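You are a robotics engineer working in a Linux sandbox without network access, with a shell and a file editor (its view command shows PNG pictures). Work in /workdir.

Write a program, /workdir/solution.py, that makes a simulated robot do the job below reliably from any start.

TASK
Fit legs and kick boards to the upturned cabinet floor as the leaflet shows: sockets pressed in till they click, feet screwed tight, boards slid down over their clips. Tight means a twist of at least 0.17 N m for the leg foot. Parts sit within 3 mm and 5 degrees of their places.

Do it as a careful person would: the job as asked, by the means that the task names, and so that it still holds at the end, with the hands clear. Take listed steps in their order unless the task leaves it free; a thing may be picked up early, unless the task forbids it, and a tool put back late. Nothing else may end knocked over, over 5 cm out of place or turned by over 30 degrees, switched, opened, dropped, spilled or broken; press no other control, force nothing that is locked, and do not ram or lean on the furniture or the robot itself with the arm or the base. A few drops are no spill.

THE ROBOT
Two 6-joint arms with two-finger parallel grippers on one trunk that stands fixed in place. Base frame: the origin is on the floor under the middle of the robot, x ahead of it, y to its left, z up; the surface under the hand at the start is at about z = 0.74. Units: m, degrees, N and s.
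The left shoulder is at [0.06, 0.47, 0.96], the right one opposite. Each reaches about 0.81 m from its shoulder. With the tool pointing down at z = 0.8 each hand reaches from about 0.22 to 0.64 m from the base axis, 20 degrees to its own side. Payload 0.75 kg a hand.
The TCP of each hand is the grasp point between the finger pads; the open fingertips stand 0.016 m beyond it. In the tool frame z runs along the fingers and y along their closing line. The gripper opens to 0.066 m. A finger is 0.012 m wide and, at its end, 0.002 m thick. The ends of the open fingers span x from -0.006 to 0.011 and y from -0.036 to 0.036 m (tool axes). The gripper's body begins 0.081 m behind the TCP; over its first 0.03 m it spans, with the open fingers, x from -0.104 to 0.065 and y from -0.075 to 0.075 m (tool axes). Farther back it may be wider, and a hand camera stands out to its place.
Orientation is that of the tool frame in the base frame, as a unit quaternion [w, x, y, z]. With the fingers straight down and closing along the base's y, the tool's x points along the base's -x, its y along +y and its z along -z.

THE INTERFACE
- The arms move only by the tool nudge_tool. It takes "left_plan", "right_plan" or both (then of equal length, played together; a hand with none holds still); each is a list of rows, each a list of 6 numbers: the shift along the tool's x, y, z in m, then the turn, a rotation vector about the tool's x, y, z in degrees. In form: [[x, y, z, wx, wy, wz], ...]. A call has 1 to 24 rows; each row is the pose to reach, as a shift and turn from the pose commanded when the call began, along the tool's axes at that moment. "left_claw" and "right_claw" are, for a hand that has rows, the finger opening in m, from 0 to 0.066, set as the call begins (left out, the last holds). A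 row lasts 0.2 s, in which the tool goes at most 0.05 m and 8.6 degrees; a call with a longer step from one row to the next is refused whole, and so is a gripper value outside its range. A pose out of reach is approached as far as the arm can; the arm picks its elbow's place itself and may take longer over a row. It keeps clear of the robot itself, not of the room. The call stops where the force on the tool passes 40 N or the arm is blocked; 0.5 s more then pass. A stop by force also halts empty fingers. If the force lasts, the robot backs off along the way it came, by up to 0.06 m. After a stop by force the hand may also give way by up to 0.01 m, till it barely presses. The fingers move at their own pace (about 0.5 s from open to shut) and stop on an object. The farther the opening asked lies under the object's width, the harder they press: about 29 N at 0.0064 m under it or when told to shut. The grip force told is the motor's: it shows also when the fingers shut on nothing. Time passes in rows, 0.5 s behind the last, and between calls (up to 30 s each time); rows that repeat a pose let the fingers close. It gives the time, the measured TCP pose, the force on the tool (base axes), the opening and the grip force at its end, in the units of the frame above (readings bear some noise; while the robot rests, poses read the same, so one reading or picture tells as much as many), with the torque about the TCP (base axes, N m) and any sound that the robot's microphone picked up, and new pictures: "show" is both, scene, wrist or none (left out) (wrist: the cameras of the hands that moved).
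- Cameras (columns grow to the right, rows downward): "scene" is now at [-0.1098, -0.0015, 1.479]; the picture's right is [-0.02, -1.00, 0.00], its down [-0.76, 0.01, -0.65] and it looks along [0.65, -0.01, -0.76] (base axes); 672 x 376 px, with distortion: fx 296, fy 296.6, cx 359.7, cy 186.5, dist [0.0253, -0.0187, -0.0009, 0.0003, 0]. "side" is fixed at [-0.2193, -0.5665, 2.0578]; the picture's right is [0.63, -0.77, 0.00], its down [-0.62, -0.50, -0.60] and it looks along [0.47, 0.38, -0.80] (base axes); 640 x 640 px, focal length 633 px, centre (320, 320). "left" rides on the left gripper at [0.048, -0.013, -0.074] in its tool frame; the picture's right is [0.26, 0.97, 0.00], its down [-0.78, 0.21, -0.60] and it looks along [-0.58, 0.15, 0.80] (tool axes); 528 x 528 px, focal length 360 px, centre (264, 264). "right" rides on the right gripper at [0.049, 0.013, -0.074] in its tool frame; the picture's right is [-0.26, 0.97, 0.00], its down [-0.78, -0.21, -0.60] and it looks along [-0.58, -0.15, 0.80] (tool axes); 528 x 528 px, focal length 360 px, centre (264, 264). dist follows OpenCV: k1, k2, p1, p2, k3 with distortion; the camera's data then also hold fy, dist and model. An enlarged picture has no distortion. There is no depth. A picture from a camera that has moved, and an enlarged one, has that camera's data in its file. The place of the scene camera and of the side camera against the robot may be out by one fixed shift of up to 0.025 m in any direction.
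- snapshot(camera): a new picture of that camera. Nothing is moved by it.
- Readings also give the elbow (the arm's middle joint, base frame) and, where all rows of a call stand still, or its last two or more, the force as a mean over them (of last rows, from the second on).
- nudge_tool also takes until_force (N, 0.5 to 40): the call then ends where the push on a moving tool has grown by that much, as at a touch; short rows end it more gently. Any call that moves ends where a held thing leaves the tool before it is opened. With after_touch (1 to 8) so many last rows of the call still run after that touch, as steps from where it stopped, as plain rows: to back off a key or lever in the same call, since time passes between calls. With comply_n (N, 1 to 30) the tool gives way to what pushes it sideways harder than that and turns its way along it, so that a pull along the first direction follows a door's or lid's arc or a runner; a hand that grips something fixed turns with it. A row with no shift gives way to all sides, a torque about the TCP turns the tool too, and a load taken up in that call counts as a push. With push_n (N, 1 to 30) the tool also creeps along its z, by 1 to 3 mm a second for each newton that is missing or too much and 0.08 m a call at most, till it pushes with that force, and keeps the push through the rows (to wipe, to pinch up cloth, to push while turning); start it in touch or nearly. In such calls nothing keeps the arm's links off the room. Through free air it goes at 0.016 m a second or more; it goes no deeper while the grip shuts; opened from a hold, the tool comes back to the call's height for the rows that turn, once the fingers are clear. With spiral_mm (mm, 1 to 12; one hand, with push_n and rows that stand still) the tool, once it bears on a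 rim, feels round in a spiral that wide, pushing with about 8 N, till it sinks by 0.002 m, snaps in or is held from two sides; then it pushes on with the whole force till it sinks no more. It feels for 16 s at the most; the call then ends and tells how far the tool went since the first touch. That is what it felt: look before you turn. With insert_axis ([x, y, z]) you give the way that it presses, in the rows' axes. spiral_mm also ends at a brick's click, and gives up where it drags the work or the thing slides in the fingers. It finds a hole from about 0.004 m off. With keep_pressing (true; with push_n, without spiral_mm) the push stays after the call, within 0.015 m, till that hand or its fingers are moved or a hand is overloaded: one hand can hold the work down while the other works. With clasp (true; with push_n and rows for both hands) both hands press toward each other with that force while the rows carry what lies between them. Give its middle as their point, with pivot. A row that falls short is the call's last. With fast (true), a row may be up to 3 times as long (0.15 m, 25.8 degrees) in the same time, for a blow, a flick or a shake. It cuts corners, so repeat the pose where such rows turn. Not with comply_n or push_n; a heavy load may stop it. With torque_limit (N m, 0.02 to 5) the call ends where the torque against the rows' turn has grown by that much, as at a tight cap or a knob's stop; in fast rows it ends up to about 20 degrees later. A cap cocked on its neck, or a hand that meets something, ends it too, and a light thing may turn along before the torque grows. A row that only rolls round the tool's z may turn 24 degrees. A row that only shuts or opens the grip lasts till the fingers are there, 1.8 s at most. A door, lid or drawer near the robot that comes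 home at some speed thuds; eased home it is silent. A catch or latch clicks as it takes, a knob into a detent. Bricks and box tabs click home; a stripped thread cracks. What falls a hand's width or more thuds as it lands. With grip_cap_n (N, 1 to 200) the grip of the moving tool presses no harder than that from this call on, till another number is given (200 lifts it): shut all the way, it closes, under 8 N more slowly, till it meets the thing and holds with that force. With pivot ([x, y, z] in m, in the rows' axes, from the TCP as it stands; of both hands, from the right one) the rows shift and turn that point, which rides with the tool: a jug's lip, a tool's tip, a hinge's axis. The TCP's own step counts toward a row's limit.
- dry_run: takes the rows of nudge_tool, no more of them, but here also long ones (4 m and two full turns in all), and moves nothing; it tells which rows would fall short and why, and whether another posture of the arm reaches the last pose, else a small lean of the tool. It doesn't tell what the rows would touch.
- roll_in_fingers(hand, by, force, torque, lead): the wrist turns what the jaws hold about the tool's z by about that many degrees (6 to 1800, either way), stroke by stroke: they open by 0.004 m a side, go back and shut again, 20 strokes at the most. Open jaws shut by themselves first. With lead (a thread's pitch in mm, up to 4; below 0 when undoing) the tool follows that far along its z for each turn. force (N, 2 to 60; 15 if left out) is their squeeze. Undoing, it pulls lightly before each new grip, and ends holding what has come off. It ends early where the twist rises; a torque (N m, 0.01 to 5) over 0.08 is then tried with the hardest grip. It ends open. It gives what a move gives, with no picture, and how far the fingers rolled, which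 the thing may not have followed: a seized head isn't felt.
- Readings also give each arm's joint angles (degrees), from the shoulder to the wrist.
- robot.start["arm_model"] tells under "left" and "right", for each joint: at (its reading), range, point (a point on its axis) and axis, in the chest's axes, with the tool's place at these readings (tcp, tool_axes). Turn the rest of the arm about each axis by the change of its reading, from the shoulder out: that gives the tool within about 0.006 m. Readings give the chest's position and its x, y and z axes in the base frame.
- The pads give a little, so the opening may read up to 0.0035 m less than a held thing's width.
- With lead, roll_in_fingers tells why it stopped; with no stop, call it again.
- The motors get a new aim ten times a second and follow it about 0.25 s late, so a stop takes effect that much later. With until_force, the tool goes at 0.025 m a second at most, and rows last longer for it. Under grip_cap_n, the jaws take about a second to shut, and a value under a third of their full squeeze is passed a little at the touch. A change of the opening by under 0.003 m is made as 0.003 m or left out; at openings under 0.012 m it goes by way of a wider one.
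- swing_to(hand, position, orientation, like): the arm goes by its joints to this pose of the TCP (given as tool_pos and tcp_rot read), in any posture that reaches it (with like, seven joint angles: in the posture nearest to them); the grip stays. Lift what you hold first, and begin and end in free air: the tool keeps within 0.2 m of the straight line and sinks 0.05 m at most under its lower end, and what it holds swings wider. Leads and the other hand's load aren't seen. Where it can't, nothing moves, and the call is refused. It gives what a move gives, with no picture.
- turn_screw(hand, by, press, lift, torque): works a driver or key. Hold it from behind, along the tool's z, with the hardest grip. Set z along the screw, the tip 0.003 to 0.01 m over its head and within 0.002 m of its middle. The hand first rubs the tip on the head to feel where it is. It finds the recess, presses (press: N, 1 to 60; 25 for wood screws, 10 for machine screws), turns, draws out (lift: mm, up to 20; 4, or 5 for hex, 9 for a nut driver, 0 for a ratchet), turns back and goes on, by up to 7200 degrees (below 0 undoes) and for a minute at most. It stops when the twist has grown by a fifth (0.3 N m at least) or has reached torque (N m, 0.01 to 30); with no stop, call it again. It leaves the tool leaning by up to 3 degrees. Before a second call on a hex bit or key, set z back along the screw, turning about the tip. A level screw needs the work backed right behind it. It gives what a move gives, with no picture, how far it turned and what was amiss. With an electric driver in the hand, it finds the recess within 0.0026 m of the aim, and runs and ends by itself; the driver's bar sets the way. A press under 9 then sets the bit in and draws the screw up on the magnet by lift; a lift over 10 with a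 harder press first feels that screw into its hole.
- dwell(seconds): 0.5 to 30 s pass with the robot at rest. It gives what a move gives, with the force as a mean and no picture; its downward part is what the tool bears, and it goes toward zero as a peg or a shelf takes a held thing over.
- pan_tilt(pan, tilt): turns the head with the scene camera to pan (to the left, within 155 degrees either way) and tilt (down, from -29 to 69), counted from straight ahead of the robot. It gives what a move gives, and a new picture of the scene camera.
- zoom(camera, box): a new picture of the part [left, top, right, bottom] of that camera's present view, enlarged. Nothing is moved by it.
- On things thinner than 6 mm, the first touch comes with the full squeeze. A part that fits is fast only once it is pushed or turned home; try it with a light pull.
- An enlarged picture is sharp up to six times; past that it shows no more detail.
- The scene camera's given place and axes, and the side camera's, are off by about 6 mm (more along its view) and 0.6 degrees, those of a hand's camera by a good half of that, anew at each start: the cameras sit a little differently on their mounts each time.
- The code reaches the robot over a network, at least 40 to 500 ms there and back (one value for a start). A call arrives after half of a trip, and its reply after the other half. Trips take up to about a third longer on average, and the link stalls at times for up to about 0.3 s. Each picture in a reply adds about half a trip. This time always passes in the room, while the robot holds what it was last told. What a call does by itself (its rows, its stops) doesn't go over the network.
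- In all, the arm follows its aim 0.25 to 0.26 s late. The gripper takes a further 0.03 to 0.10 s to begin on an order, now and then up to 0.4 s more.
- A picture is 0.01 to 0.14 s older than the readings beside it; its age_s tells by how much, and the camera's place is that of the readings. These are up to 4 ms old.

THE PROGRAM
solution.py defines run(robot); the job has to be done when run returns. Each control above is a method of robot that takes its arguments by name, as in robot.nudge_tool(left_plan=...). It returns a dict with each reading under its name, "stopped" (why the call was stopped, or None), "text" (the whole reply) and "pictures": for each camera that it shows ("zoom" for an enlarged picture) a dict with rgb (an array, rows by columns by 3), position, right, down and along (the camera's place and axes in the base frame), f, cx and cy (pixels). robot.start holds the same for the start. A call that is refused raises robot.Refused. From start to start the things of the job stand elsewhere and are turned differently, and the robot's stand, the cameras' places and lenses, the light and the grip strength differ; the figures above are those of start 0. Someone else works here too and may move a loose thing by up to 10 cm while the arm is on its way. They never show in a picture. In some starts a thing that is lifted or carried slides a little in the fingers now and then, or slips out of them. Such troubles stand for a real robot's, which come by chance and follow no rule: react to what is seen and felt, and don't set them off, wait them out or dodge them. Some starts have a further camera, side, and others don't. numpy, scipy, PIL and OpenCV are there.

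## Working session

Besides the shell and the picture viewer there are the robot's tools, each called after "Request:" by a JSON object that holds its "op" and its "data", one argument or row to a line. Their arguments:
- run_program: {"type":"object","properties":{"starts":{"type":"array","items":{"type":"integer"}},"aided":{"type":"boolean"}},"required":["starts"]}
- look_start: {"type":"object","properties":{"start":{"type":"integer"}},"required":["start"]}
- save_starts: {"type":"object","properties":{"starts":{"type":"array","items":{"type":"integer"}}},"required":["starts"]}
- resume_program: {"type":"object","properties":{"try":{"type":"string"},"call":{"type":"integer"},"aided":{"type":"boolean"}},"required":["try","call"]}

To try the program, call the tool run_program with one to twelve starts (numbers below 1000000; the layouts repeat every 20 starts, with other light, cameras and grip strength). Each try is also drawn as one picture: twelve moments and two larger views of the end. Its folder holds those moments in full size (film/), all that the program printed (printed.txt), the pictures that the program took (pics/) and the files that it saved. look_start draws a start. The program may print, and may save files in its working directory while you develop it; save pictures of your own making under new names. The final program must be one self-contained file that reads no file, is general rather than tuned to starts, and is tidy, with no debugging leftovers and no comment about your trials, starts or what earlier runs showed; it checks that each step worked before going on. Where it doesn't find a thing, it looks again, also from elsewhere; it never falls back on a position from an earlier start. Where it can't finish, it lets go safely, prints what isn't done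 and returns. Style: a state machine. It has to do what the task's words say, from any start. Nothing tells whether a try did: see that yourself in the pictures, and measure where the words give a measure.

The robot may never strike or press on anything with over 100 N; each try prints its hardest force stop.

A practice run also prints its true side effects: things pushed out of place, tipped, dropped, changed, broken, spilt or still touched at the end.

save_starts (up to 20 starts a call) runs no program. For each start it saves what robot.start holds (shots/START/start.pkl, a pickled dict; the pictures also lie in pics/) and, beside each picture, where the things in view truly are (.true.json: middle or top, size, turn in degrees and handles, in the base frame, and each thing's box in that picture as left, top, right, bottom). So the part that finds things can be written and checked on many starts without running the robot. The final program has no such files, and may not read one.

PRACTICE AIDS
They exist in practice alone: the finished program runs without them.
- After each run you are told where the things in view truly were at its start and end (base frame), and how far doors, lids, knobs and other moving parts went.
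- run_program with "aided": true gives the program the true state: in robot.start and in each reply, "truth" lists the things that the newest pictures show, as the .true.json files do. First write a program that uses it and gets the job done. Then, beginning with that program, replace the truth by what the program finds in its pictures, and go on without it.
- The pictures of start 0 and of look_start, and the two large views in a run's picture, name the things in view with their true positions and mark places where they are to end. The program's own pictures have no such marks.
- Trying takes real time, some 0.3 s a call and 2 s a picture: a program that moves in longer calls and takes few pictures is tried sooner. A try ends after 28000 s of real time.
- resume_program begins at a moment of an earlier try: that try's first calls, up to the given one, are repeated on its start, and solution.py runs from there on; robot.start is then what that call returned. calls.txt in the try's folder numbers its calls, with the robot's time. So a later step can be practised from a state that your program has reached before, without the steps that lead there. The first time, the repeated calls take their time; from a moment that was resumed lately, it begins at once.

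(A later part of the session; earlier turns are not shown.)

```bash
cd /workdir && cat src/p8_skills.py
```

```text
# ---------------------------------------------------------------- skills

ROOM = 40 * MM
PITCH = 3 * MM
TIGHT_TWIST = 0.33
FINE_BLURS = 1.5, 1.0, 0.5, 0.3, 0.2
STAGGER = 13 * MM
SNAP_FORCES = 12, 18, 24, 29, 34


class Hand(Arm):
    """An arm at work among the things on the bench.

    Fine moves steer the load, whose pose in the tool is the hold, or else the bare tool.
    The nose is the point of it that matters most.
    """

    def __init__(self, robot, side):
        super().__init__(robot, side)
        self.world = self.load = self.width = None
        self.hold, self.nose = np.eye(4), PAD
        self.bias, self.parked = np.zeros(6), False

    # Moving about

    def room(self, path):
        """The clearance of the hand and its load in each of these postures."""
        tools = self.tool_at(path)
        gaps = arm_clearance(self.world, self, tools, self.opening, [self.load], most=ROOM)
        if self.load:
            points = apply(tools @ self.hold, self.load.kind.skin)
            gaps = np.minimum(gaps, clearance(self.world, points, [self.load], most=ROOM))
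        return gaps

    def crowding(self, path):
        if np.isnan(path).any():
            return np.inf
        gaps = self.room(path)
        return np.mean((1 - gaps / ROOM) ** 4) + 10 * (gaps < 3 * MM).sum()

    def ascent(self, joints, height):
        """The freest way up from a posture."""
        tool = self.tool_at(joints)
        rises = np.linspace(0, 1, 7)[:, None] * (height - tool[2, 3])
        if rises[-1] < 5 * MM:
            return joints[None]
        inward = (self.shoulder - tool[:3, 3]) * [1, 1, 0]
        ways = [self.solve(np.array([pose(rise * (UP + lean * unit(inward))) @ tool for rise in rises]), SLACK)
                for lean in (0, 0.3, 0.7, 1.2)]
        ways.append(joints - rises / np.linalg.norm(inward) * [0, 1, 0, 0, 0, 0])
        stretches = [max(0, 1 - way[-1, 2] / (28 * DEG)) for way in ways]
        return ways[np.argmin([self.crowding(way) + 0.01 * k + 0.3 * stretches[k] for k, way in enumerate(ways)])]

    def travel(self, goal, claw=None):
        """Go to a posture over the top of everything."""
        if np.isnan(goal).any():
            raise Trouble(f"the {self.side} arm cannot reach that far")
        options, self.parked = [], False
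        for height in (0.9, 0.95, 1.0, 1.06):
            up, down = self.ascent(self.joints, height), self.ascent(goal, height)
            tucked = [np.r_[way[-1, 0], self.rest[1:3], 0, self.rest[4], way[-1, 5]] for way in (up, down)]
            for via in ([], tucked[1:], tucked):
                corners = np.array([up[-1], *via, down[-1]])
                crowding = self.crowding(np.linspace(corners[:-1], corners[1:], 14).reshape(-1, 6)) * len(corners)
                options.append((crowding + 0.002 * len(options), [*up[1:], *np.repeat(corners, 2, 0), *down[-2::-1]]))
                if crowding < 0.002:
                    break
            if min(option[0] for option in options) < 0.02:
                break
        self.follow(min(options, key=lambda option: option[0])[1], claw)

    def lift(self, height=0.04):
        """Go straight up as far as the arm reaches, and with a load till that is out of what it stands in."""
        if self.load:
            self.load.frame = self.frame
            tops = [thing.corners[:, 2].max() for thing in self.world.touching(self.load) if thing.kind is not CARDS]
            height = max(height, max(tops, default=0) + 0.012 - self.load.corners[:, 2].min())
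        path = self.solve(np.array([raised(self.tool, rise) for rise in np.arange(6 * MM, height + 3 * MM, 6 * MM)]), SLACK)
        self.follow([self.joints, *itertools.takewhile(lambda joints: np.isfinite(joints[0]), path)])

    def park(self):
        if not self.parked:
            self.travel(self.rest)
            self.swing(self.rest)
            self.parked = True

    def grasp(self, claw):
        self.send([self.aim] * 4, claw)

    # Fine moves

    @property
    def frame(self):
        return self.tool @ self.hold

    def postures(self, frames):
        joints = self.solve(np.asarray(frames) @ inverse(self.hold), SLACK)
        if np.isnan(joints).any():
            raise Trouble(f"the {self.side} arm cannot reach that far")
        return joints

    def stroke(self, frame, distances, way=-1, force=0.0, along=UP):
        """Aims that lead through these distances from a pose, going away (1) or toward it (-1)."""
        joints = self.postures([pose(distance * along) @ frame for distance in (*distances, distances[-1] + 5 * MM)])
        rates = joints[-1] - joints[-2]
        self.sense = way * np.sign(rates) * (abs(rates) > 0.075 * DEG)
        return [one + self.lead(one, self.sense) + self.bias + self.yield_to(one, -force * along, self.tip(frame))
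                for one in joints[:-1]]

    def glide(self, frames):
        """Aims that lead smoothly through these poses."""
        joints = self.postures(frames)
        senses = np.clip(np.gradient(joints, axis=0) / (0.6 * DEG), -1, 1)
        return [one + self.lead(one, sense) + self.bias for one, sense in zip(joints, senses)]

    def tip(self, frame):
        return apply(frame, self.nose[None])[0]

    def offset(self, frame):
        """How far the nose lies and is turned from where this pose would have it."""
        return np.r_[self.tip(self.frame) - self.tip(frame), pose_step(self.frame @ inverse(frame))[3:]]

    def sunk(self, frame):
        return -self.offset(frame)[2]

    def astray(self, frame, by=4 * MM):
        return np.linalg.norm(self.offset(frame)[:2]) > by

    def under(self, frame):
        """This pose, moved level to where the nose now is."""
        return pose(self.offset(frame)[:3] * [1, 1, 0]) @ frame

    def learn(self, frame, gain):
        errors = np.nan_to_num(self.solve(frame @ inverse(self.hold), SLACK) - self.joints)
        bias = self.bias + gain * errors
        self.bias = bias / max(1, abs(bias).max() / (2.5 * DEG))

    def learn_line(self, frame, gain):
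        """Learn from the nose's level offset and turn alone."""
        offset = self.offset(frame)
        self.learn(pose(-offset[:3] * [1, 1, 0]) @ spun(self.frame, self.tip(self.frame), turn("z", -offset[5] / DEG)), gain)

    def line_up(self, frame, distance, within, tries, along=UP):
        """Dip toward a pose again and again, learning where to aim, till the nose stops on its line."""
        goal = pose(distance * along) @ frame
        for _ in range(tries):
            self.send(self.stroke(goal, [8 * MM] * 2, 1, along=along)
                      + self.stroke(goal, np.array([7, 5.5, 4, 2.5, 1, 0, 0, 0]) * MM, along=along))
            offset, first = self.offset(goal), not self.bias.any()
            lever = self.load.kind.shape.high[0] if self.load else 0.02
            aligned = np.linalg.norm([*np.cross(offset[:3], along), offset[:3] @ along / 3, offset[5] * lever]) < within
            self.learn(goal, 0.9 if first else 0.3 if aligned else 0.5)
            if aligned:
                break

    # Taking and leaving

    def sight(self, thing):
        """Measure a resting thing from close by, trying the poses in which it looks alike from afar."""
        kind, shape, world = thing.kind, thing.kind.shape, self.world
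        view, others = self.look(thing.corners, 20 * MM), screens(world.things, thing)
        guesses = [thing.frame]
        if kind in (CLIPS, TRIMS) and not thing.seat:
            guesses += turned(shape, thing.frame, (90, 180, 270) if kind.upright(thing.frame) else (180,))
        if kind in (FEET, *BOARDS) and kind.upright(thing.frame) and not world.on_floor(thing):
            guesses.append(raised(thing.frame, 2 * BENCH_Z + POCKET - 2 * thing.corners[:, 2].min()))
        step = 1.5 * MM / np.linalg.norm((thing.corners - thing.middle)[:, :2], axis=1).max() / DEG
        found = [locate(shape, view, turned(shape, guess, np.arange(-4, 5) * step), disc(15 * MM, 1.2 * MM), LEVEL, others, 2)
                 for guess in guesses]
        leaning = [fit_leaning(shape, frame, view, others) for frame, share in found if share > 0.2]
        frame, share = max(found + [(frame, share - 0.07) for frame, share in leaning], key=lambda one: one[1])
        if 0.25 < share < 0.55:
            ray = (thing.middle - view.eye) / (thing.middle - view.eye)[2]
            heights = np.outer(np.arange(-14, 15, 3.5) * MM, ray)
            perched = locate(shape, view, [frame], (heights[:, None] + disc(7 * MM, 1.2 * MM)).reshape(-1, 3), FREE, others, 6)
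            frame, share = perched if perched[1] > max(share + 0.15, 0.55) else (frame, share)
        if share < 0.36:
            world.dismiss(thing)
            raise Trouble(f"a {kind.name} is not where it was")
        if kind is FEET:
            frame = frame @ turn("z", -pose_step(inverse(thing.frame) @ frame)[5] / DEG)
        thing.frame = by_bore(frame, view, others) if kind is POSTS else frame

    def approach(self, pick):
        """Hover over a thing and measure it; whether it lies as the pick supposes."""
        before = pick.thing.frame
        self.travel(self.solve(backed(before @ pick.approach, HOVER)), pick.opening)
        self.sight(pick.thing)
        return (np.array(gap(before, pick.thing.frame)) < (6 * MM, 6 * DEG)).all()

    def take(self, pick):
        """Close on a thing from the hover above it."""
        goal = pick.thing.frame @ pick.approach
        self.bias, back = np.zeros(6), unit(UP - goal[:3, 2])
        within = (pick.opening - pick.width) / 6
        self.line_up(goal, 22 * MM, within, 3, back)
        self.send(self.stroke(goal, np.array([17, 12, 8, 5, 3, 1.5, 0, 0, 0]) * MM, along=back))
        if self.offset(goal)[:3] @ back > 5 * MM:
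            raise Trouble(f"the fingers did not get down beside the {pick.thing.kind.name}")
        if np.linalg.norm(self.offset(goal)[:3] * [1, 1, 0.7]) > within:
            self.learn(goal, 0.6)
            self.line_up(goal, 0, within, 2, back)
        self.grasp(0)
        if abs(self.opening + 0.6 * MM - pick.width) > 3 * MM:
            self.grasp(pick.opening)
            raise Trouble(f"the fingers did not close on the {pick.thing.kind.name}")
        self.load, self.width, self.nose = pick.thing, pick.width, np.zeros(3)
        self.load.loosen()
        self.hold = step_pose(pose_step(inverse(self.tool) @ goal) * [1, 0, 1, 0, 1, 0]) @ inverse(pick.grip)

    def relabel(self, change):
        """Take the load to lie turned by this change, under which it looks alike."""
        self.hold, self.load.origin = self.hold @ change, self.load.origin @ change

    def unload(self):
        thing, self.load.frame = self.load, self.frame
        self.load, self.hold, self.nose = None, np.eye(4), PAD
        return thing

    def check_load(self):
        if self.load and self.opening < self.width - 6 * MM:
            lost = self.unload()
            self.world.things.remove(lost)
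            raise Trouble(f"a {lost.kind.name} slipped out of the fingers")

    def measure_load(self):
        """Find how the load lies in the fingers, between which it may slide and swivel; give the view of it."""
        self.check_load()
        shape, tool, frame = self.load.kind.shape, self.tool, self.frame
        view, pad = self.look(apply(frame, shape.corners)), apply(tool, PAD[None])[0]
        tool, frame = self.tool, self.frame
        shifts = disc(12 * MM, 1.2 * MM)[:, [0, 2, 1]] @ tool[:3, :3].T
        merit, found, share = -np.inf, frame, 0.0
        for angles in (range(-9, 10, 3), [*range(-36, -9, 3), *range(12, 37, 3)]):
            for angle in angles if share < 0.55 else ():
                guess = spun(frame, pad, step_pose(np.r_[0, 0, 0, tool[:3, 1] * angle * DEG]))
                fit = locate(shape, view, [guess], shifts, FREE, tries=2, blurs=FINE_BLURS)
                moved = pose_step(pose(-PAD) @ inverse(tool) @ fit[0] @ inverse(self.hold) @ pose(PAD))
                doubt = abs(moved) @ [4, 15, 3, 0.3, 0.15, 0.3 * (self.load.kind is not FEET)]
                if fit[1] - doubt > merit:
                    merit, (found, share) = fit[1] - doubt, fit
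        if share < 0.33:
            raise Trouble(f"the {self.load.kind.name} was not made out in the fingers")
        self.hold, self.load.frame = inverse(tool) @ found, found
        return view

    def feel_load(self):
        """Check the load after a touch; a long one swivels easily and is measured again."""
        if self.load.kind in (*BOARDS, TRIMS):
            self.measure_load()
        self.check_load()

    def let_go(self):
        """Open the fingers and draw them up from the load."""
        self.unload()
        self.grasp(self.width + 10 * MM)
        self.lift(0.035)

    def set_down(self, frame):
        """Stand the load on a free spot."""
        thing, self.nose = self.load, np.zeros(3)
        self.travel(self.postures(raised(frame, 0.03)))
        self.check_load()
        with contextlib.suppress(Trouble):
            self.measure_load()
        self.bias = np.zeros(6)
        self.line_up(frame, 5 * MM, 2.5 * MM, 2)
        self.send(self.stroke(frame, np.array([3.5, 2, 0.5, -1, -2.5, -2.5]) * MM))
        self.let_go()
        thing.frame, thing.score = frame, 0.6

    def abandon(self):
        """Lower the load onto whatever is under it, and let go."""
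        height = apply(self.frame, self.load.kind.shape.corners)[:, 2].min() - BENCH_Z
        with contextlib.suppress(Trouble):
            self.send(self.stroke(self.frame, -np.linspace(0, height, 20)), until_force=6)
        self.let_go()

    def withdraw(self):
        """Get clear of whatever the hand is at; a load that does not come up with it is let go."""
        with contextlib.suppress(Trouble):
            self.check_load()
        if not self.load:
            self.send([self.aim] * 4, self.opening + 8 * MM, grip_cap_n=200)
            return self.lift()
        try:
            self.lift()
        except Trouble:
            self.let_go()

    # Fitting

    def viewpoint(self, entry, guide, mouth):
        """A posture near the entry in which the hand's camera sees most of a guide's mouth past the load."""
        if self.load.kind in BOARDS:
            moves = np.array(list(itertools.product(range(-100, 101, 25), (-20, -40, -60, -90, 30), (16, 30, 75)))) * MM
            moves = moves @ entry[:3, :3].T
        else:
            moves = np.array(list(itertools.product(*[(0, -20, 20, -45, 45)] * 2, (16, 30)))) * MM
        tools = np.array([pose(move) @ entry for move in moves]) @ inverse(self.hold)
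        joints = self.solve(tools)
        room = self.room(np.nan_to_num(joints))
        merits = -4 * np.linalg.norm(moves, axis=1) - 5 * (room < 3 * MM) - np.maximum(0.6 - room / (20 * MM), 0)
        merits[np.isnan(joints[:, 0])] = -np.inf
        for k in np.flatnonzero(merits > merits.max() - 1):
            view = self.view_from(tools[k], self.opening)
            points = apply(guide.frame, guide.kind.shape.outline(apply(inverse(guide.frame), view.eye[None])[0])[1])
< truncated lines 308-326 >
... give the load's pose at the entry that suits them best, and their mouths."""
        start = raised(self.world.home(seat), seat.depth)
        rates, errors, mouths = [], [], []
        for guide in self.world.guides(seat):
            mouth = self.world.mouth(seat, guide)
            self.travel(self.viewpoint(start, guide, mouth))
            view = self.measure_load()
            if seat.kind is POSTS and by_bore(self.frame, view)[2, 2] < 0:
                self.relabel(flipped(POST, (1, 0, 0)))
                raise Trouble("the post is held upside down")
            moved = self.measure_guide(guide, mouth)
            mouths.append((mouth, apply(moved, mouth[None])[0]))
            firm = guide.frame[None, :2, 1] if guide.kind in BOARDS else np.eye(2)
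            rates += [*firm @ np.c_[np.eye(2), np.cross(UP, mouth - start[:3, 3])[:2]], [0, 0, 0.02]]
            errors += [*firm @ (mouths[-1][1] - mouth)[:2], 0.02 * heading(moved)]
        if not mouths:
            raise Trouble(f"there is nothing to hold the {seat.kind.name}")
        x, y, angle = np.linalg.lstsq(rates, errors)[0]
        rise = np.mean([seen[2] - planned[2] for planned, seen in mouths])
        entry = shift(x, y, rise) @ spun(start, start[:3, 3], turn("z", angle / DEG))
        return entry, [(apply(inverse(start), planned[None])[0] * [1, 1, 0], seen) for planned, seen in mouths]

    def peck(self, entry):
        """Dip the nose into its guide; whether it went in. A socket's pegs are tight from the start."""
        hint, enough = np.array((1.0, 2.3) if self.load.kind is SOCKETS else (1.5, 4.5)) * MM
        self.send(self.stroke(entry, [8 * MM] * 2, 1) + self.stroke(entry, np.arange(7, -5, -1.5) * MM)
                  + self.stroke(entry, [-5.5 * MM] * 3, force=1.0))
        self.feel_load()
        if hint < self.sunk(entry) <= 4.5 * MM and not self.astray(entry):
            self.send(self.stroke(self.under(entry), np.array([-1.5, -3, -4, -4, -4]) * MM - self.sunk(entry), force=3.0))
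            self.feel_load()
        return self.sunk(entry) > enough and not self.astray(entry)

    def probe(self, entry, reach, guided=False):
        """Peck at an entry, and then round about it; give the pose at which the nose went in, or None.

        The aim is learnt in free air, unless the load is already in a guide.
        """
        spokes = [shift()] * 3 + [shift(reach * np.cos(angle), reach * np.sin(angle)) for angle in np.arange(5) * 0.8 * np.pi]
        for aim in np.array(spokes) @ entry:
            if not guided:
                self.line_up(aim, 3.5 * MM, 1.4 * MM, 3)
            if self.peck(aim):
                return aim
            if guided:
                self.learn_line(aim, 0.4)
        return None

    def thread_rails(self, seat, entry, mouths, reach):
        """Bring a board in from the side and its rails over their clips in turn; give its pose at the second, or None."""
        options = []
        for (early, first), (late, second) in (mouths, mouths[::-1]):
            roll = max(STAGGER - (first[2] - second[2]), 0) / (early[0] - late[0]) / DEG
            rolled = entry @ turn("y", roll)
            cost = strain(self, raised(rolled, 0.02) @ inverse(self.hold)) + (roll / 2) ** 2
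            options.append((cost, rolled, ((early, first), (late, second))))
        _, rolled, order = min(options, key=lambda option: option[0])
        for number, (self.nose, mouth) in enumerate(order):
            stage = pose(mouth - self.tip(rolled)) @ rolled
            if number == 0:
                self.send(self.stroke(stage @ seat.aside(6, 20), [12 * MM] * 3))
                self.line_up(stage @ seat.aside(3, 6), 3 * MM, 2.5 * MM, 3)
            found = self.probe(stage, reach, guided=number > 0)
            if found is None:
                return None
        return pose(self.tip(found) - self.tip(entry)) @ entry

    def touch_boards(self, entry):
        """Set the leaning trim's tips on the boards; give the entry at the height that is felt."""
        rim = leaning(entry, -4.5, 0)
        self.line_up(rim, 5 * MM, 2 * MM, 3)
        self.send(self.stroke(rim, np.r_[3.5:-6:-1.5, -5.5, -5.5] * MM))
        self.feel_load()
        entry = raised(entry, -self.sunk(rim))
        self.send(self.stroke(rim, np.array([0, 4, 8, 8]) * MM, 1))
        return entry

    def spread_boards(self, entry, pull):
        """Draw the boards' tops apart with the leaning trim's inner walls; whether it then sinks between them."""
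        start, end, upright_bias = leaning(entry, 6, 2.3), leaning(entry, -pull, 4), self.bias
        ramp = self.tip(start) - self.tip(end)
        self.line_up(raised(end, 12 * MM), 6 * MM, 1.2 * MM, 4, unit(ramp))
        self.send(self.stroke(start, np.array([12, 12, 8, 5, 2.5, 1]) * MM)
                  + self.stroke(end, np.r_[1:0:11j, 0, 0] * np.linalg.norm(ramp), along=unit(ramp)))
        self.bias = upright_bias
        self.send(self.stroke(end, np.array([0, -1.5, -3, -4, -4, -4]) * MM, force=1.5))
        return self.sunk(end) > 2 * MM

    def hook_trim(self, entry, pull):
        """Bring the trim over the boards' ends leaning, and right it on the way down; give its entry, or None."""
        self.nose = TRIM_TIPS
        self.send(self.glide([leaning(entry, -4.5, -14, lean) for lean in np.linspace(0, TRIM_LEAN, 5)]))
        for _ in range(3):
            entry = self.touch_boards(entry)
            if self.spread_boards(entry, pull):
                frames = [leaning(entry, -pull + (pull - 3) * share, 8 + 3 * share + 6 * share ** 3, TRIM_LEAN * (1 - share))
                          for share in np.linspace(0, 1, 13)]
                self.send(self.glide(frames) + self.stroke(frames[-1], np.array([-1, -2, -2]) * MM))
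                self.feel_load()
                return entry if self.sunk(entry) > 10 * MM else None
            self.send(self.stroke(leaning(entry, -pull, 0), np.array([-2, 2, 8, 8]) * MM, 1))
            self.feel_load()
        return None

    def enter(self, seat):
        """Bring the load into its guides, searching wider each time; give its pose at their mouths."""
        self.bias = np.zeros(6)
        for reach, pull in ((0.7 * MM, 4.5), (1.3 * MM, 5.5), (1.9 * MM, 6.5)):
            entry, mouths = self.survey_seat(seat)
            if seat.kind in BOARDS:
                found = self.thread_rails(seat, entry, mouths, reach)
            elif seat.kind is TRIMS:
                found = self.hook_trim(entry, pull)
            else:
                found = self.probe(entry, reach)
            if found is not None:
                return found
            self.send(self.stroke(entry, np.linspace(-self.sunk(entry), 10 * MM, 6), 1)
                      + self.stroke(entry @ seat.aside(6, 20), [10 * MM] * 2, 1))
        raise Trouble(f"the {seat.kind.name} would not go in")

    def slide(self, entry, depth, steered=False):
        """Go down along a guide, pushing harder only where it sticks; whether the depth was reached.

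        If steered, the hand holds to the line within the guide's play.
        """
        step = (12 if steered else 20) * MM
        while self.sunk(entry) < depth - 2.5 * MM:
            before = self.sunk(entry)
            self.learn_line(entry, 0.4 * steered)
            for force in (0, 4, 9):
                heights = -np.linspace(self.sunk(entry), min(before + step, depth), 7)
                self.send(self.stroke(entry, np.r_[heights, heights[-1]], force=force))
                if self.astray(entry, 6 * MM):
                    raise Trouble("the hand was pushed off its line")
                if self.sunk(entry) > min(before + 0.4 * step, depth - 2.5 * MM):
                    break
            else:
                return False
        return True

    def clicked(self):
        return "snap" in self.heard or "click" in self.heard

    def press(self, entry, depth, forces):
        """Press home, harder and harder till there is a click; give the depth that was reached."""
        line = self.under(entry)
        with contextlib.suppress(Trouble):
            for force in itertools.takewhile(lambda _: not self.clicked(), forces):
                self.send(self.stroke(line, [-depth] * 3, force=force))
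        reached = self.sunk(entry)
        self.send(self.stroke(self.frame, [0] * 2))
        return reached

    def settle(self, goal):
        """Dip the load within its guides' play till it lands on this pose; a board's length counts most."""
        self.nose = apply(inverse(self.hold), PAD[None])[0]
        weights = (1, 0.3, 0) if self.load.kind in BOARDS else (0.7, 0.7, 0)
        for _ in range(7):
            self.send(self.stroke(goal, [7 * MM] * 2, 1) + self.stroke(goal, np.array([6, 4.5, 3, 1.5, 0.3, -0.7, -0.7, -0.7]) * MM))
            if np.linalg.norm(self.offset(goal)[:3] @ goal[:3, :3] * weights) < 0.45 * MM:
                break
            self.learn_line(goal, 0.6)

    def lower(self, seat, entry):
        """Take the load down its guides along the line of this pose; give how far short of its berth it stays."""
        depth, steered = entry[2, 3] - self.world.berth(seat)[2, 3], seat.kind in (*BOARDS, TRIMS)
        if seat.kind is SOCKETS:
            self.press(entry, depth, SNAP_FORCES)
            if not self.clicked():
                raise Trouble("the socket did not click")
            return 0.0
        down = self.slide(entry, depth, steered)
        if not down:
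            self.measure_load()
            ledge = self.sunk(entry)
            if ledge < depth - 6 * MM and self.probe(raised(entry, -ledge), 0.8 * MM, guided=True) is not None:
                down = self.slide(entry, depth, steered)
        if down and steered:
            self.settle(raised(entry, -depth))
        return depth - (self.sunk(entry) if steered else self.press(entry, depth, (3,)))

    def leave(self, seat, frame):
        """Let go of the load, which stands in a seat in this pose."""
        self.check_load()
        thing = self.load
        thing.seat, thing.fast = seat, seat.kind is SOCKETS
        try:
            self.let_go()
        finally:
            thing.frame = frame

    def fit(self, seat, twin):
        """Set the load into a seat, turned by one of its symmetries."""
        self.heard = ""
        self.relabel(inverse(twin))
        short = self.lower(seat, self.enter(seat) @ seat.ease)
        if short > (40 if seat.kind is TRIMS else 3.5) * MM:
            raise Trouble(f"the {seat.kind.name} stuck on its way down")
        self.leave(seat, raised(self.world.berth(seat), short * (seat.kind is TRIMS)))

    def reseat(self, pick):
        """Lift a fitted board or trim a little, and set it down where it is at ease."""
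        thing, seat = pick.thing, pick.thing.seat
        move = inverse(thing.frame) @ self.world.home(seat) @ seat.ease
        self.approach(pick)
        goal = thing.frame @ move
        self.take(pick)
        self.settle(goal)
        self.leave(seat, self.world.home(seat))

    # Making fast

    def gauge(self, thing, least=0.3):
        """Measure how far above its seat a thing stands; NaN if it does not show there."""
        shape, home = thing.kind.shape, self.world.home(thing.seat)
        view = self.look(np.r_[thing.corners, apply(home, shape.corners)], 12 * MM)
        others = screens([other for other in self.world.things if other.seat or other.kind is not thing.kind], thing)
        heights = np.arange(-2 * MM, max(thing.frame[2, 3] - home[2, 3], thing.seat.short) + 8 * MM, 1.2 * MM)
        shifts = (disc(2.5 * MM, 1.2 * MM)[:, None] + np.outer(heights, UP)).reshape(-1, 3)
        frame, share = locate(shape, view, [home], shifts, UPRIGHT, others, 4, slack=(3 * MM, 3 * DEG))
        offset = frame[:3, 3] - home[:3, 3]
        if share < least or np.linalg.norm(offset[:2]) > 5.5 * MM:
            return np.nan
        thing.frame = raised(home, max(offset[2], 0))
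        return offset[2]

    def tamp(self, thing, tool):
        """Push a thing down with the shut fingertips, and feel and see that it is home."""
        depth = thing.frame[2, 3] - self.world.home(thing.seat)[2, 3]
        self.travel(self.postures(raised(tool, 0.03)), 0)
        self.bias, self.heard = np.zeros(6), ""
        self.line_up(tool, 6 * MM, 2 * MM, 2)
        self.slide(tool, depth)
        felt = abs(self.press(tool, depth, SNAP_FORCES if thing.kind is SOCKETS else (5, 10)) - depth) < 3.5 * MM
        self.lift()
        self.grasp(OPEN)
        rise = self.gauge(thing)
        if not (felt if np.isnan(rise) else rise < 2 * MM):
            raise Trouble(f"the {thing.kind.name} is not home")

    def turn_wheel(self, tools, squeeze):
        """Pinch a wheel so lightly that it can slip, turn it, and come back open; give the twist at the end."""
        stride = 2 if tilt_of(tools[0]) < 11 and len(tools) > 12 else 1
        aims, twist = self.glide(tools)[::stride], 0.0
        with contextlib.suppress(Trouble):
            self.send(aims[:1] * 6 + aims + aims[-1:] * 2, 0, grip_cap_n=squeeze, fast=stride > 1)
            twist = self.moment[2]
        reached = abs(self.postures(tools) - self.joints).sum(1).argmin()
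        back = self.glide(tools[::-1])[len(tools) - 1 - reached::2 * stride] + self.glide(tools[[0, 0]])
        self.send([self.aim] * 3 + back, OPEN, grip_cap_n=200, fast=True)
        self.learn(tools[0], 0.3)
        return twist

    def screw(self, foot, sweep):
        """Wind a foot down with a light pinch, and tighten it with a firm one."""
        home, swept = pose(wheel_of(self.world.home(foot.seat))), SWEEP_STEP * np.arange(len(sweep))
        hovers = raised(pose(wheel_of(foot.frame)) @ sweep, 0.03)
        first = (strain(self, hovers) + swept / 360).argmin()
        self.travel(self.postures(hovers[first]), OPEN)
        self.bias, lowest, idle, squeeze = np.zeros(6), np.inf, 0, 12
        while idle < 900 + 2 * swept[-1]:
            rise = self.gauge(foot)
            if np.isnan(rise):
                raise Trouble("the foot was not made out on its post")
            tools = raised(home @ sweep, np.maximum(rise - swept / 360 * PITCH, 0))
            if lowest == np.inf:
                descent = self.stroke(tools[first], np.array([20, 12, 6, 3, 0, 0]) * MM)
                self.send(descent + self.glide(tools[[*range(first, 0, -1), 0, 0]]))
            lowest, idle = (rise, 0) if rise < lowest - 0.7 * MM else (lowest, idle + max(swept[-1], 120))
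            twist = max(self.turn_wheel(tools[:7], squeeze) for _ in range(2)) if rise < 1.2 * MM or idle > 350 else 0
            if twist > TIGHT_TWIST and rise < 2.5 * MM:
                return self.lift()
            if twist > TIGHT_TWIST / 2:
                squeeze, idle = min(squeeze + 2, 24), idle - swept[-1] / 2
            else:
                self.turn_wheel(tools, 7 if idle > 350 else 4)
        raise Trouble("the foot would not screw down")
```

Request:
{"op": "run_program", "data": {
  "starts": [60,44,65,48,58,63,74,29,31,37]
}}

```text
start 60: the program ran to its end; ended at 2162 s after 888 calls; force stops 0; side effects: none; picture: runs/032_start60/film.png
truly, at the start (base frame, m): leg post middle [0.671, 0.343, 0.78], turned -5.0 degrees; leg post middle [0.285, 0.141, 0.78], turned -83.0 degrees; leg post middle [0.472, 0.5, 0.78], turned 76.0 degrees; leg post middle [0.61, 0.28, 0.78], turned -123.0 degrees; kick board clip middle [0.569, 0.416, 0.747], turned 128.0 degrees; kick board clip middle [0.426, 0.42, 0.747], turned 111.0 degrees; kick board clip middle [0.307, 0.559, 0.747], turned 176.0 degrees; kick board clip middle [0.755, 0.391, 0.747], turned -66.0 degrees; long kick board middle [0.731, -0.404, 0.785], turned 83.0 degrees; short kick board middle [0.308, -0.344, 0.785], turned 101.0 degrees; corner trim middle [0.659, -0.416, 0.785], turned -128.0 degrees; leg socket middle [0.335, 0.252, 0.76], turned -94.0 degrees; leg socket middle [0.309, 0.366, 0.76], turned -83.0 degrees; leg socket middle [0.671, 0.051, 0.76], turned -35.0 degrees; leg socket middle [0.501, 0.255, 0.76], turned -158.0 degrees; leg foot middle [0.563, -0.42, 0.759], turned -98.0 degrees
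truly, at the end (base frame, m): leg post middle [0.415, -0.035, 0.803], turned -90.0 degrees; leg post middle [0.544, -0.036, 0.803], turned 180.0 degrees; leg post middle [0.415, 0.135, 0.803], turned 89.0 degrees; leg post middle [0.545, 0.134, 0.803], turned -90.0 degrees; kick board clip middle [0.544, -0.044, 0.794], turned 0.0 degrees; kick board clip middle [0.407, -0.035, 0.794], turned -90.0 degrees; kick board clip middle [0.407, 0.135, 0.794], turned -91.0 degrees; kick board clip middle [0.414, -0.044, 0.808], turned 0.0 degrees; long kick board middle [0.731, -0.404, 0.785], turned 83.0 degrees; short kick board middle [0.308, -0.344, 0.785], turned 101.0 degrees; corner trim middle [0.659, -0.416, 0.785], turned -128.0 degrees; leg socket middle [0.545, 0.134, 0.767], turned -90.0 degrees; leg socket middle [0.544, -0.036, 0.767], turned 180.0 degrees; leg socket middle [0.414, -0.035, 0.767], turned 0.0 degrees; leg socket middle [0.415, 0.135, 0.767], turned -90.0 degrees; leg foot middle [0.544, -0.037, 0.84], turned -56.0 degrees
Not done: 1 x foot, 1 x long board, 1 x short board, 1 x corner trim

start 44: the program ran to its end; ended at 2167 s after 1023 calls; force stops 0; side effects: none; picture: runs/032_start44/film.png
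truly, at the start (base frame, m): leg post middle [0.703, 0.18, 0.78], turned -164.0 degrees; leg post middle [0.464, 0.531, 0.78], turned -178.0 degrees; leg post middle [0.587, 0.484, 0.78], turned 94.0 degrees; leg post middle [0.554, 0.305, 0.78], turned 30.0 degrees; kick board clip middle [0.35, 0.243, 0.747], turned 53.0 degrees; kick board clip middle [0.595, 0.219, 0.747], turned 130.0 degrees; kick board clip middle [0.357, 0.346, 0.747], turned -40.0 degrees; kick board clip middle [0.501, 0.232, 0.747], turned 15.0 degrees; long kick board middle [0.422, -0.49, 0.785], turned -51.0 degrees; short kick board middle [0.518, -0.282, 0.785], turned 2.0 degrees; corner trim middle [0.778, -0.355, 0.785], turned -63.0 degrees; leg socket middle [0.428, 0.225, 0.76], turned -169.0 degrees; leg socket middle [0.411, 0.426, 0.76], turned 95.0 degrees; leg socket middle [0.33, 0.132, 0.76], turned -14.0 degrees; leg socket middle [0.548, 0.387, 0.76], turned -48.0 degrees; leg foot middle [0.326, -0.156, 0.759], turned -72.0 degrees
truly, at the end (base frame, m): leg post middle [0.461, -0.087, 0.803], turned -1.0 degrees; leg post middle [0.591, -0.089, 0.803], turned 89.0 degrees; leg post middle [0.595, 0.081, 0.803], turned 89.0 degrees; leg post middle [0.465, 0.084, 0.803], turned 89.0 degrees; kick board clip middle [0.592, -0.097, 0.794], turned -1.0 degrees; kick board clip middle [0.462, -0.095, 0.808], turned -1.0 degrees; kick board clip middle [0.456, 0.084, 0.794], turned -91.0 degrees; kick board clip middle [0.453, -0.086, 0.794], turned -91.0 degrees; long kick board middle [0.423, 0.016, 0.803], turned -91.0 degrees; short kick board middle [0.534, -0.129, 0.803], turned -1.0 degrees; corner trim middle [0.419, -0.126, 0.803], turned -96.0 degrees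; leg socket middle [0.461, -0.086, 0.767], turned 89.0 degrees; leg socket middle [0.465, 0.084, 0.767], turned 89.0 degrees; leg socket middle [0.591, -0.089, 0.767], turned -91.0 degrees; leg socket middle [0.595, 0.081, 0.767], turned -1.0 degrees; leg foot middle [0.465, 0.084, 0.841], turned 79.0 degrees
All parts are fitted.

start 65: the program ran to its end; ended at 2075 s after 953 calls; force stops 0; side effects: none; picture: runs/032_start65/film.png
truly, at the start (base frame, m): leg post middle [0.644, 0.275, 0.78], turned 161.0 degrees; leg post middle [0.591, 0.461, 0.78], turned 13.0 degrees; leg post middle [0.682, 0.453, 0.78], turned 52.0 degrees; leg post middle [0.471, 0.43, 0.78], turned 10.0 degrees; kick board clip middle [0.356, 0.519, 0.747], turned -77.0 degrees; kick board clip middle [0.633, 0.34, 0.747], turned 66.0 degrees; kick board clip middle [0.392, 0.651, 0.747], turned -31.0 degrees; kick board clip middle [0.487, 0.537, 0.747], turned 57.0 degrees; long kick board middle [0.52, -0.43, 0.785], turned 26.0 degrees; short kick board middle [0.435, -0.291, 0.793], turned 0.0 degrees; corner trim middle [0.544, -0.188, 0.785], turned 82.0 degrees; leg socket middle [0.337, 0.309, 0.76], turned 176.0 degrees; leg socket middle [0.47, 0.629, 0.76], turned -178.0 degrees; leg socket middle [0.716, 0.38, 0.76], turned 67.0 degrees; leg socket middle [0.459, 0.331, 0.76], turned -53.0 degrees; leg foot middle [0.279, 0.006, 0.759], turned 79.0 degrees
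truly, at the end (base frame, m): leg post middle [0.415, 0.185, 0.803], turned 179.0 degrees; leg post middle [0.545, 0.184, 0.803], turned -1.0 degrees; leg post middle [0.414, 0.016, 0.803], turned 0.0 degrees; leg post middle [0.544, 0.015, 0.803], turned 180.0 degrees; kick board clip middle [0.406, 0.016, 0.794], turned -91.0 degrees; kick board clip middle [0.414, 0.007, 0.808], turned 0.0 degrees; kick board clip middle [0.407, 0.186, 0.794], turned -92.0 degrees; kick board clip middle [0.544, 0.007, 0.794], turned 0.0 degrees; long kick board middle [0.374, 0.117, 0.803], turned -90.0 degrees; short kick board middle [0.488, -0.025, 0.803], turned 0.0 degrees; corner trim middle [0.374, -0.025, 0.803], turned -88.0 degrees; leg socket middle [0.544, 0.015, 0.767], turned 90.0 degrees; leg socket middle [0.545, 0.185, 0.767], turned 180.0 degrees; leg socket middle [0.414, 0.015, 0.767], turned 0.0 degrees; leg socket middle [0.415, 0.185, 0.767], turned 0.0 degrees; leg foot middle [0.546, 0.184, 0.841], turned 121.0 degrees
All parts are fitted.

start 48: the program ran to its end; ended at 2862 s after 1158 calls; force stops 0; side effects: none; picture: runs/032_start48/film.png
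truly, at the start (base frame, m): leg post middle [0.485, 0.361, 0.78], turned 39.0 degrees; leg post middle [0.68, 0.135, 0.78], turned -173.0 degrees; leg post middle [0.487, 0.541, 0.78], turned 15.0 degrees; leg post middle [0.692, 0.2, 0.78], turned -77.0 degrees; kick board clip middle [0.482, 0.304, 0.747], turned 94.0 degrees; kick board clip middle [0.361, 0.376, 0.747], turned 34.0 degrees; kick board clip middle [0.628, 0.462, 0.747], turned -167.0 degrees; kick board clip middle [0.388, 0.497, 0.747], turned 40.0 degrees; long kick board middle [0.479, -0.307, 0.793], turned 6.0 degrees; short kick board middle [0.526, -0.471, 0.785], turned -177.0 degrees; corner trim middle [0.666, -0.357, 0.785], turned -148.0 degrees; leg socket middle [0.493, 0.204, 0.76], turned 77.0 degrees; leg socket middle [0.662, 0.314, 0.76], turned 148.0 degrees; leg socket middle [0.592, 0.203, 0.76], turned 178.0 degrees; leg socket middle [0.362, 0.206, 0.76], turned 39.0 degrees; leg foot middle [0.314, -0.212, 0.759], turned 22.0 degrees
truly, at the end (base frame, m): leg post middle [0.465, 0.088, 0.803], turned 89.0 degrees; leg post middle [0.596, 0.087, 0.803], turned 179.0 degrees; leg post middle [0.594, -0.083, 0.803], turned -90.0 degrees; leg post middle [0.464, -0.082, 0.803], turned 180.0 degrees; kick board clip middle [0.456, -0.082, 0.794], turned -91.0 degrees; kick board clip middle [0.595, -0.091, 0.794], turned 1.0 degrees; kick board clip middle [0.457, 0.089, 0.794], turned -91.0 degrees; kick board clip middle [0.465, -0.09, 0.808], turned 0.0 degrees; long kick board middle [0.425, 0.02, 0.803], turned -91.0 degrees; short kick board middle [0.538, -0.123, 0.803], turned 0.0 degrees; corner trim middle [0.424, -0.124, 0.803], turned -89.0 degrees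; leg socket middle [0.466, 0.088, 0.767], turned -1.0 degrees; leg socket middle [0.596, 0.087, 0.767], turned 179.0 degrees; leg socket middle [0.464, -0.082, 0.767], turned 89.0 degrees; leg socket middle [0.594, -0.083, 0.767], turned -1.0 degrees; leg foot middle [0.596, 0.087, 0.84], turned 78.0 degrees
All parts are fitted.

start 58: the program ran to its end; ended at 2908 s after 1292 calls; force stops 0; side effects: none; picture: runs/032_start58/film.png
truly, at the start (base frame, m): leg post middle [0.749, 0.368, 0.78], turned 4.0 degrees; leg post middle [0.692, 0.223, 0.78], turned -75.0 degrees; leg post middle [0.584, 0.489, 0.78], turned 98.0 degrees; leg post middle [0.625, 0.545, 0.78], turned 76.0 degrees; kick board clip middle [0.451, 0.411, 0.747], turned 178.0 degrees; kick board clip middle [0.672, 0.341, 0.747], turned 63.0 degrees; kick board clip middle [0.335, 0.417, 0.747], turned 157.0 degrees; kick board clip middle [0.522, 0.418, 0.747], turned 16.0 degrees; long kick board middle [0.554, -0.488, 0.785], turned -139.0 degrees; short kick board middle [0.436, -0.331, 0.793], turned -18.0 degrees; corner trim middle [0.808, -0.339, 0.785], turned -120.0 degrees; leg socket middle [0.368, 0.303, 0.76], turned 118.0 degrees; leg socket middle [0.561, 0.276, 0.76], turned 32.0 degrees; leg socket middle [0.457, 0.298, 0.76], turned -111.0 degrees; leg socket middle [0.72, 0.491, 0.76], turned -49.0 degrees; leg foot middle [0.346, -0.235, 0.759], turned 94.0 degrees
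truly, at the end (base frame, m): leg post middle [0.455, -0.043, 0.803], turned -92.0 degrees; leg post middle [0.459, 0.127, 0.803], turned 178.0 degrees; leg post middle [0.589, 0.124, 0.803], turned 88.0 degrees; leg post middle [0.585, -0.046, 0.803], turned -91.0 degrees; kick board clip middle [0.451, 0.128, 0.794], turned -91.0 degrees; kick board clip middle [0.585, -0.054, 0.794], turned -1.0 degrees; kick board clip middle [0.455, -0.051, 0.808], turned -1.0 degrees; kick board clip middle [0.447, -0.043, 0.794], turned -91.0 degrees; long kick board middle [0.417, 0.059, 0.803], turned -91.0 degrees; short kick board middle [0.545, -0.333, 0.774], turned -11.0 degrees; corner trim middle [0.808, -0.339, 0.785], turned -120.0 degrees; leg socket middle [0.459, 0.127, 0.767], turned 179.0 degrees; leg socket middle [0.589, 0.124, 0.767], turned 89.0 degrees; leg socket middle [0.585, -0.046, 0.767], turned -91.0 degrees; leg socket middle [0.455, -0.043, 0.767], turned 179.0 degrees; leg foot middle [0.455, -0.043, 0.841], turned -81.0 degrees
Not done: 1 x short board, 1 x corner trim

start 63: the program ran to its end; ended at 3029 s after 1284 calls; force stops 0; side effects: none; picture: runs/032_start63/film.png
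truly, at the start (base frame, m): leg post middle [0.392, -0.084, 0.78], turned 85.0 degrees; leg post middle [0.472, 0.386, 0.78], turned 7.0 degrees; leg post middle [0.472, 0.098, 0.78], turned 1.0 degrees; leg post middle [0.621, 0.049, 0.78], turned -93.0 degrees; kick board clip middle [0.65, 0.304, 0.747], turned -63.0 degrees; kick board clip middle [0.511, 0.32, 0.747], turned -113.0 degrees; kick board clip middle [0.689, 0.231, 0.747], turned -107.0 degrees; kick board clip middle [0.671, 0.114, 0.747], turned 106.0 degrees; long kick board middle [0.505, -0.45, 0.793], turned 8.0 degrees; short kick board middle [0.516, -0.525, 0.793], turned 8.0 degrees; corner trim middle [0.722, -0.606, 0.785], turned -146.0 degrees; leg socket middle [0.381, -0.204, 0.76], turned -11.0 degrees; leg socket middle [0.415, 0.218, 0.76], turned 21.0 degrees; leg socket middle [0.548, 0.053, 0.76], turned -9.0 degrees; leg socket middle [0.547, 0.216, 0.76], turned 60.0 degrees; leg foot middle [0.373, -0.352, 0.759], turned 140.0 degrees
truly, at the end (base frame, m): leg post middle [0.643, -0.069, 0.803], turned -1.0 degrees; leg post middle [0.514, -0.066, 0.803], turned 179.0 degrees; leg post middle [0.642, -0.239, 0.803], turned -91.0 degrees; leg post middle [0.512, -0.237, 0.803], turned 179.0 degrees; kick board clip middle [0.503, -0.237, 0.794], turned -91.0 degrees; kick board clip middle [0.506, -0.066, 0.794], turned -91.0 degrees; kick board clip middle [0.642, -0.247, 0.794], turned -1.0 degrees; kick board clip middle [0.512, -0.245, 0.808], turned -1.0 degrees; long kick board middle [0.472, -0.135, 0.803], turned -91.0 degrees; short kick board middle [0.585, -0.279, 0.803], turned -1.0 degrees; corner trim middle [0.469, -0.278, 0.803], turned -90.0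 degrees; leg socket middle [0.644, -0.068, 0.768], turned -1.0 degrees; leg socket middle [0.514, -0.067, 0.767], turned -91.0 degrees; leg socket middle [0.512, -0.237, 0.767], turned 179.0 degrees; leg socket middle [0.642, -0.238, 0.767], turned -1.0 degrees; leg foot middle [0.514, -0.066, 0.84], turned -149.0 degrees
All parts are fitted.

start 74: the program ran to its end; ended at 2730 s after 1103 calls; force stops 0; side effects: none; picture: runs/032_start74/film.png
truly, at the start (base frame, m): leg post middle [0.437, 0.127, 0.78], turned 124.0 degrees; leg post middle [0.294, 0.33, 0.78], turned -162.0 degrees; leg post middle [0.48, 0.305, 0.78], turned -1.0 degrees; leg post middle [0.57, 0.296, 0.78], turned -43.0 degrees; kick board clip middle [0.512, 0.223, 0.747], turned 159.0 degrees; kick board clip middle [0.404, 0.266, 0.747], turned -39.0 degrees; kick board clip middle [0.421, 0.385, 0.747], turned -140.0 degrees; kick board clip middle [0.635, 0.112, 0.747], turned 105.0 degrees; long kick board middle [0.41, -0.463, 0.793], turned -2.0 degrees; short kick board middle [0.344, -0.628, 0.751], turned -40.0 degrees; corner trim middle [0.571, -0.518, 0.785], turned 175.0 degrees; leg socket middle [0.512, 0.126, 0.76], turned -93.0 degrees; leg socket middle [0.66, 0.19, 0.76], turned 168.0 degrees; leg socket middle [0.301, 0.19, 0.76], turned -165.0 degrees; leg socket middle [0.625, 0.421, 0.76], turned 116.0 degrees; leg foot middle [0.268, -0.358, 0.757], turned 40.0 degrees
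truly, at the end (base frame, m): leg post middle [0.547, -0.013, 0.803], turned 89.0 degrees; leg post middle [0.417, -0.182, 0.803], turned 180.0 degrees; leg post middle [0.547, -0.183, 0.803], turned -90.0 degrees; leg post middle [0.417, -0.012, 0.803], turned -90.0 degrees; kick board clip middle [0.408, -0.182, 0.794], turned -90.0 degrees; kick board clip middle [0.547, -0.191, 0.794], turned 0.0 degrees; kick board clip middle [0.409, -0.012, 0.794], turned -90.0 degrees; kick board clip middle [0.417, -0.191, 0.808], turned 0.0 degrees; long kick board middle [0.377, -0.081, 0.803], turned -90.0 degrees; short kick board middle [0.49, -0.223, 0.803], turned 1.0 degrees; corner trim middle [0.377, -0.224, 0.803], turned -90.0 degrees; leg socket middle [0.417, -0.012, 0.767], turned 180.0 degrees; leg socket middle [0.417, -0.182, 0.767], turned 90.0 degrees; leg socket middle [0.547, -0.012, 0.767], turned 90.0 degrees; leg socket middle [0.547, -0.182, 0.767], turned -90.0 degrees; leg foot middle [0.417, -0.182, 0.84], turned 170.0 degrees
All parts are fitted.

start 29: the program ran to its end; ended at 2218 s after 995 calls; force stops 0; side effects: none; picture: runs/032_start29/film.png
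truly, at the start (base frame, m): leg post middle [0.478, 0.376, 0.78], turned -79.0 degrees; leg post middle [0.559, 0.307, 0.78], turned -89.0 degrees; leg post middle [0.649, 0.02, 0.78], turned -167.0 degrees; leg post middle [0.356, 0.428, 0.78], turned 84.0 degrees; kick board clip middle [0.281, 0.067, 0.747], turned -1.0 degrees; kick board clip middle [0.427, 0.287, 0.747], turned -92.0 degrees; kick board clip middle [0.637, 0.34, 0.747], turned -158.0 degrees; kick board clip middle [0.559, 0.429, 0.747], turned -157.0 degrees; long kick board middle [0.433, -0.363, 0.793], turned 5.0 degrees; short kick board middle [0.375, -0.481, 0.785], turned 162.0 degrees; corner trim middle [0.579, -0.292, 0.785], turned -75.0 degrees; leg socket middle [0.332, 0.217, 0.76], turned 108.0 degrees; leg socket middle [0.336, 0.301, 0.76], turned 86.0 degrees; leg socket middle [0.522, 0.231, 0.76], turned -97.0 degrees; leg socket middle [0.753, 0.279, 0.76], turned 45.0 degrees; leg foot middle [0.298, -0.295, 0.759], turned -168.0 degrees
truly, at the end (base frame, m): leg post middle [0.415, 0.085, 0.803], turned 179.0 degrees; leg post middle [0.545, 0.084, 0.803], turned -90.0 degrees; leg post middle [0.413, -0.085, 0.803], turned 90.0 degrees; leg post middle [0.543, -0.086, 0.803], turned 0.0 degrees; kick board clip middle [0.405, -0.085, 0.794], turned -92.0 degrees; kick board clip middle [0.406, 0.086, 0.794], turned -91.0 degrees; kick board clip middle [0.544, -0.094, 0.794], turned 0.0 degrees; kick board clip middle [0.413, -0.094, 0.808], turned 0.0 degrees; long kick board middle [0.373, 0.017, 0.803], turned -90.0 degrees; short kick board middle [0.487, -0.125, 0.803], turned 0.0 degrees; corner trim middle [0.372, -0.125, 0.803], turned -91.0 degrees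; leg socket middle [0.415, 0.085, 0.767], turned 90.0 degrees; leg socket middle [0.543, -0.086, 0.767], turned 0.0 degrees; leg socket middle [0.545, 0.084, 0.767], turned -90.0 degrees; leg socket middle [0.413, -0.085, 0.767], turned 0.0 degrees; leg foot middle [0.413, -0.085, 0.84], turned -148.0 degrees
All parts are fitted.

start 31: the program ran to its end; ended at 2402 s after 1065 calls; force stops 0; side effects: none; picture: runs/032_start31/film.png
truly, at the start (base frame, m): leg post middle [0.745, 0.331, 0.78], turned -125.0 degrees; leg post middle [0.649, 0.198, 0.78], turned -72.0 degrees; leg post middle [0.557, 0.172, 0.78], turned 106.0 degrees; leg post middle [0.642, 0.388, 0.78], turned 132.0 degrees; kick board clip middle [0.389, 0.446, 0.747], turned -5.0 degrees; kick board clip middle [0.521, 0.257, 0.747], turned 110.0 degrees; kick board clip middle [0.457, 0.396, 0.747], turned 86.0 degrees; kick board clip middle [0.442, 0.206, 0.747], turned -79.0 degrees; long kick board middle [0.45, -0.451, 0.793], turned -3.0 degrees; short kick board middle [0.431, -0.627, 0.785], turned -15.0 degrees; corner trim middle [0.585, -0.564, 0.785], turned 157.0 degrees; leg socket middle [0.472, 0.12, 0.76], turned -164.0 degrees; leg socket middle [0.336, 0.292, 0.76], turned -65.0 degrees; leg socket middle [0.665, 0.277, 0.76], turned -51.0 degrees; leg socket middle [0.374, 0.126, 0.76], turned -69.0 degrees; leg foot middle [0.285, -0.379, 0.759], turned -82.0 degrees
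truly, at the end (base frame, m): leg post middle [0.415, -0.186, 0.803], turned 180.0 degrees; leg post middle [0.416, -0.016, 0.803], turned 180.0 degrees; leg post middle [0.546, -0.017, 0.803], turned 90.0 degrees; leg post middle [0.545, -0.187, 0.803], turned 90.0 degrees; kick board clip middle [0.415, -0.194, 0.808], turned 0.0 degrees; kick board clip middle [0.407, -0.186, 0.794], turned -90.0 degrees; kick board clip middle [0.546, -0.195, 0.794], turned 0.0 degrees; kick board clip middle [0.408, -0.016, 0.794], turned -90.0 degrees; long kick board middle [0.374, -0.085, 0.803], turned -90.0 degrees; short kick board middle [0.489, -0.227, 0.803], turned 0.0 degrees; corner trim middle [0.374, -0.227, 0.803], turned -90.0 degrees; leg socket middle [0.416, -0.016, 0.767], turned 180.0 degrees; leg socket middle [0.545, -0.187, 0.767], turned -90.0 degrees; leg socket middle [0.415, -0.186, 0.767], turned 180.0 degrees; leg socket middle [0.546, -0.017, 0.767], turned -90.0 degrees; leg foot middle [0.416, -0.016, 0.84], turned 31.0 degrees
All parts are fitted.

start 37: the program ran to its end; ended at 2440 s after 1122 calls; force stops 0; side effects: none; picture: runs/032_start37/film.png
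truly, at the start (base frame, m): leg post middle [0.638, -0.096, 0.78], turned -69.0 degrees; leg post middle [0.489, 0.111, 0.78], turned -160.0 degrees; leg post middle [0.542, 0.168, 0.78], turned 49.0 degrees; leg post middle [0.561, 0.256, 0.78], turned 144.0 degrees; kick board clip middle [0.292, 0.32, 0.747], turned -93.0 degrees; kick board clip middle [0.304, 0.162, 0.747], turned 80.0 degrees; kick board clip middle [0.414, 0.114, 0.747], turned -97.0 degrees; kick board clip middle [0.609, 0.172, 0.747], turned -167.0 degrees; long kick board middle [0.417, -0.429, 0.793], turned -6.0 degrees; short kick board middle [0.409, -0.505, 0.793], turned -6.0 degrees; corner trim middle [0.598, -0.512, 0.785], turned 32.0 degrees; leg socket middle [0.346, 0.238, 0.76], turned -112.0 degrees; leg socket middle [0.339, 0.418, 0.76], turned 37.0 degrees; leg socket middle [0.765, 0.252, 0.76], turned -20.0 degrees; leg socket middle [0.678, 0.316, 0.76], turned 13.0 degrees; leg foot middle [0.668, -0.18, 0.759], turned 122.0 degrees
truly, at the end (base frame, m): leg post middle [0.544, -0.012, 0.803], turned -90.0 degrees; leg post middle [0.545, -0.182, 0.803], turned -91.0 degrees; leg post middle [0.414, -0.012, 0.803], turned 0.0 degrees; leg post middle [0.414, -0.182, 0.803], turned 90.0 degrees; kick board clip middle [0.414, -0.19, 0.808], turned 1.0 degrees; kick board clip middle [0.405, -0.182, 0.794], turned -90.0 degrees; kick board clip middle [0.405, -0.012, 0.794], turned -90.0 degrees; kick board clip middle [0.545, -0.19, 0.794], turned 0.0 degrees; long kick board middle [0.373, -0.082, 0.803], turned -90.0 degrees; short kick board middle [0.488, -0.222, 0.803], turned 1.0 degrees; corner trim middle [0.374, -0.223, 0.803], turned -90.0 degrees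; leg socket middle [0.544, -0.182, 0.767], turned -180.0 degrees; leg socket middle [0.544, -0.012, 0.767], turned -90.0 degrees; leg socket middle [0.414, -0.182, 0.767], turned -90.0 degrees; leg socket middle [0.414, -0.012, 0.767], turned -90.0 degrees; leg foot middle [0.414, -0.182, 0.84], turned -124.0 degrees
All parts are fitted.
```

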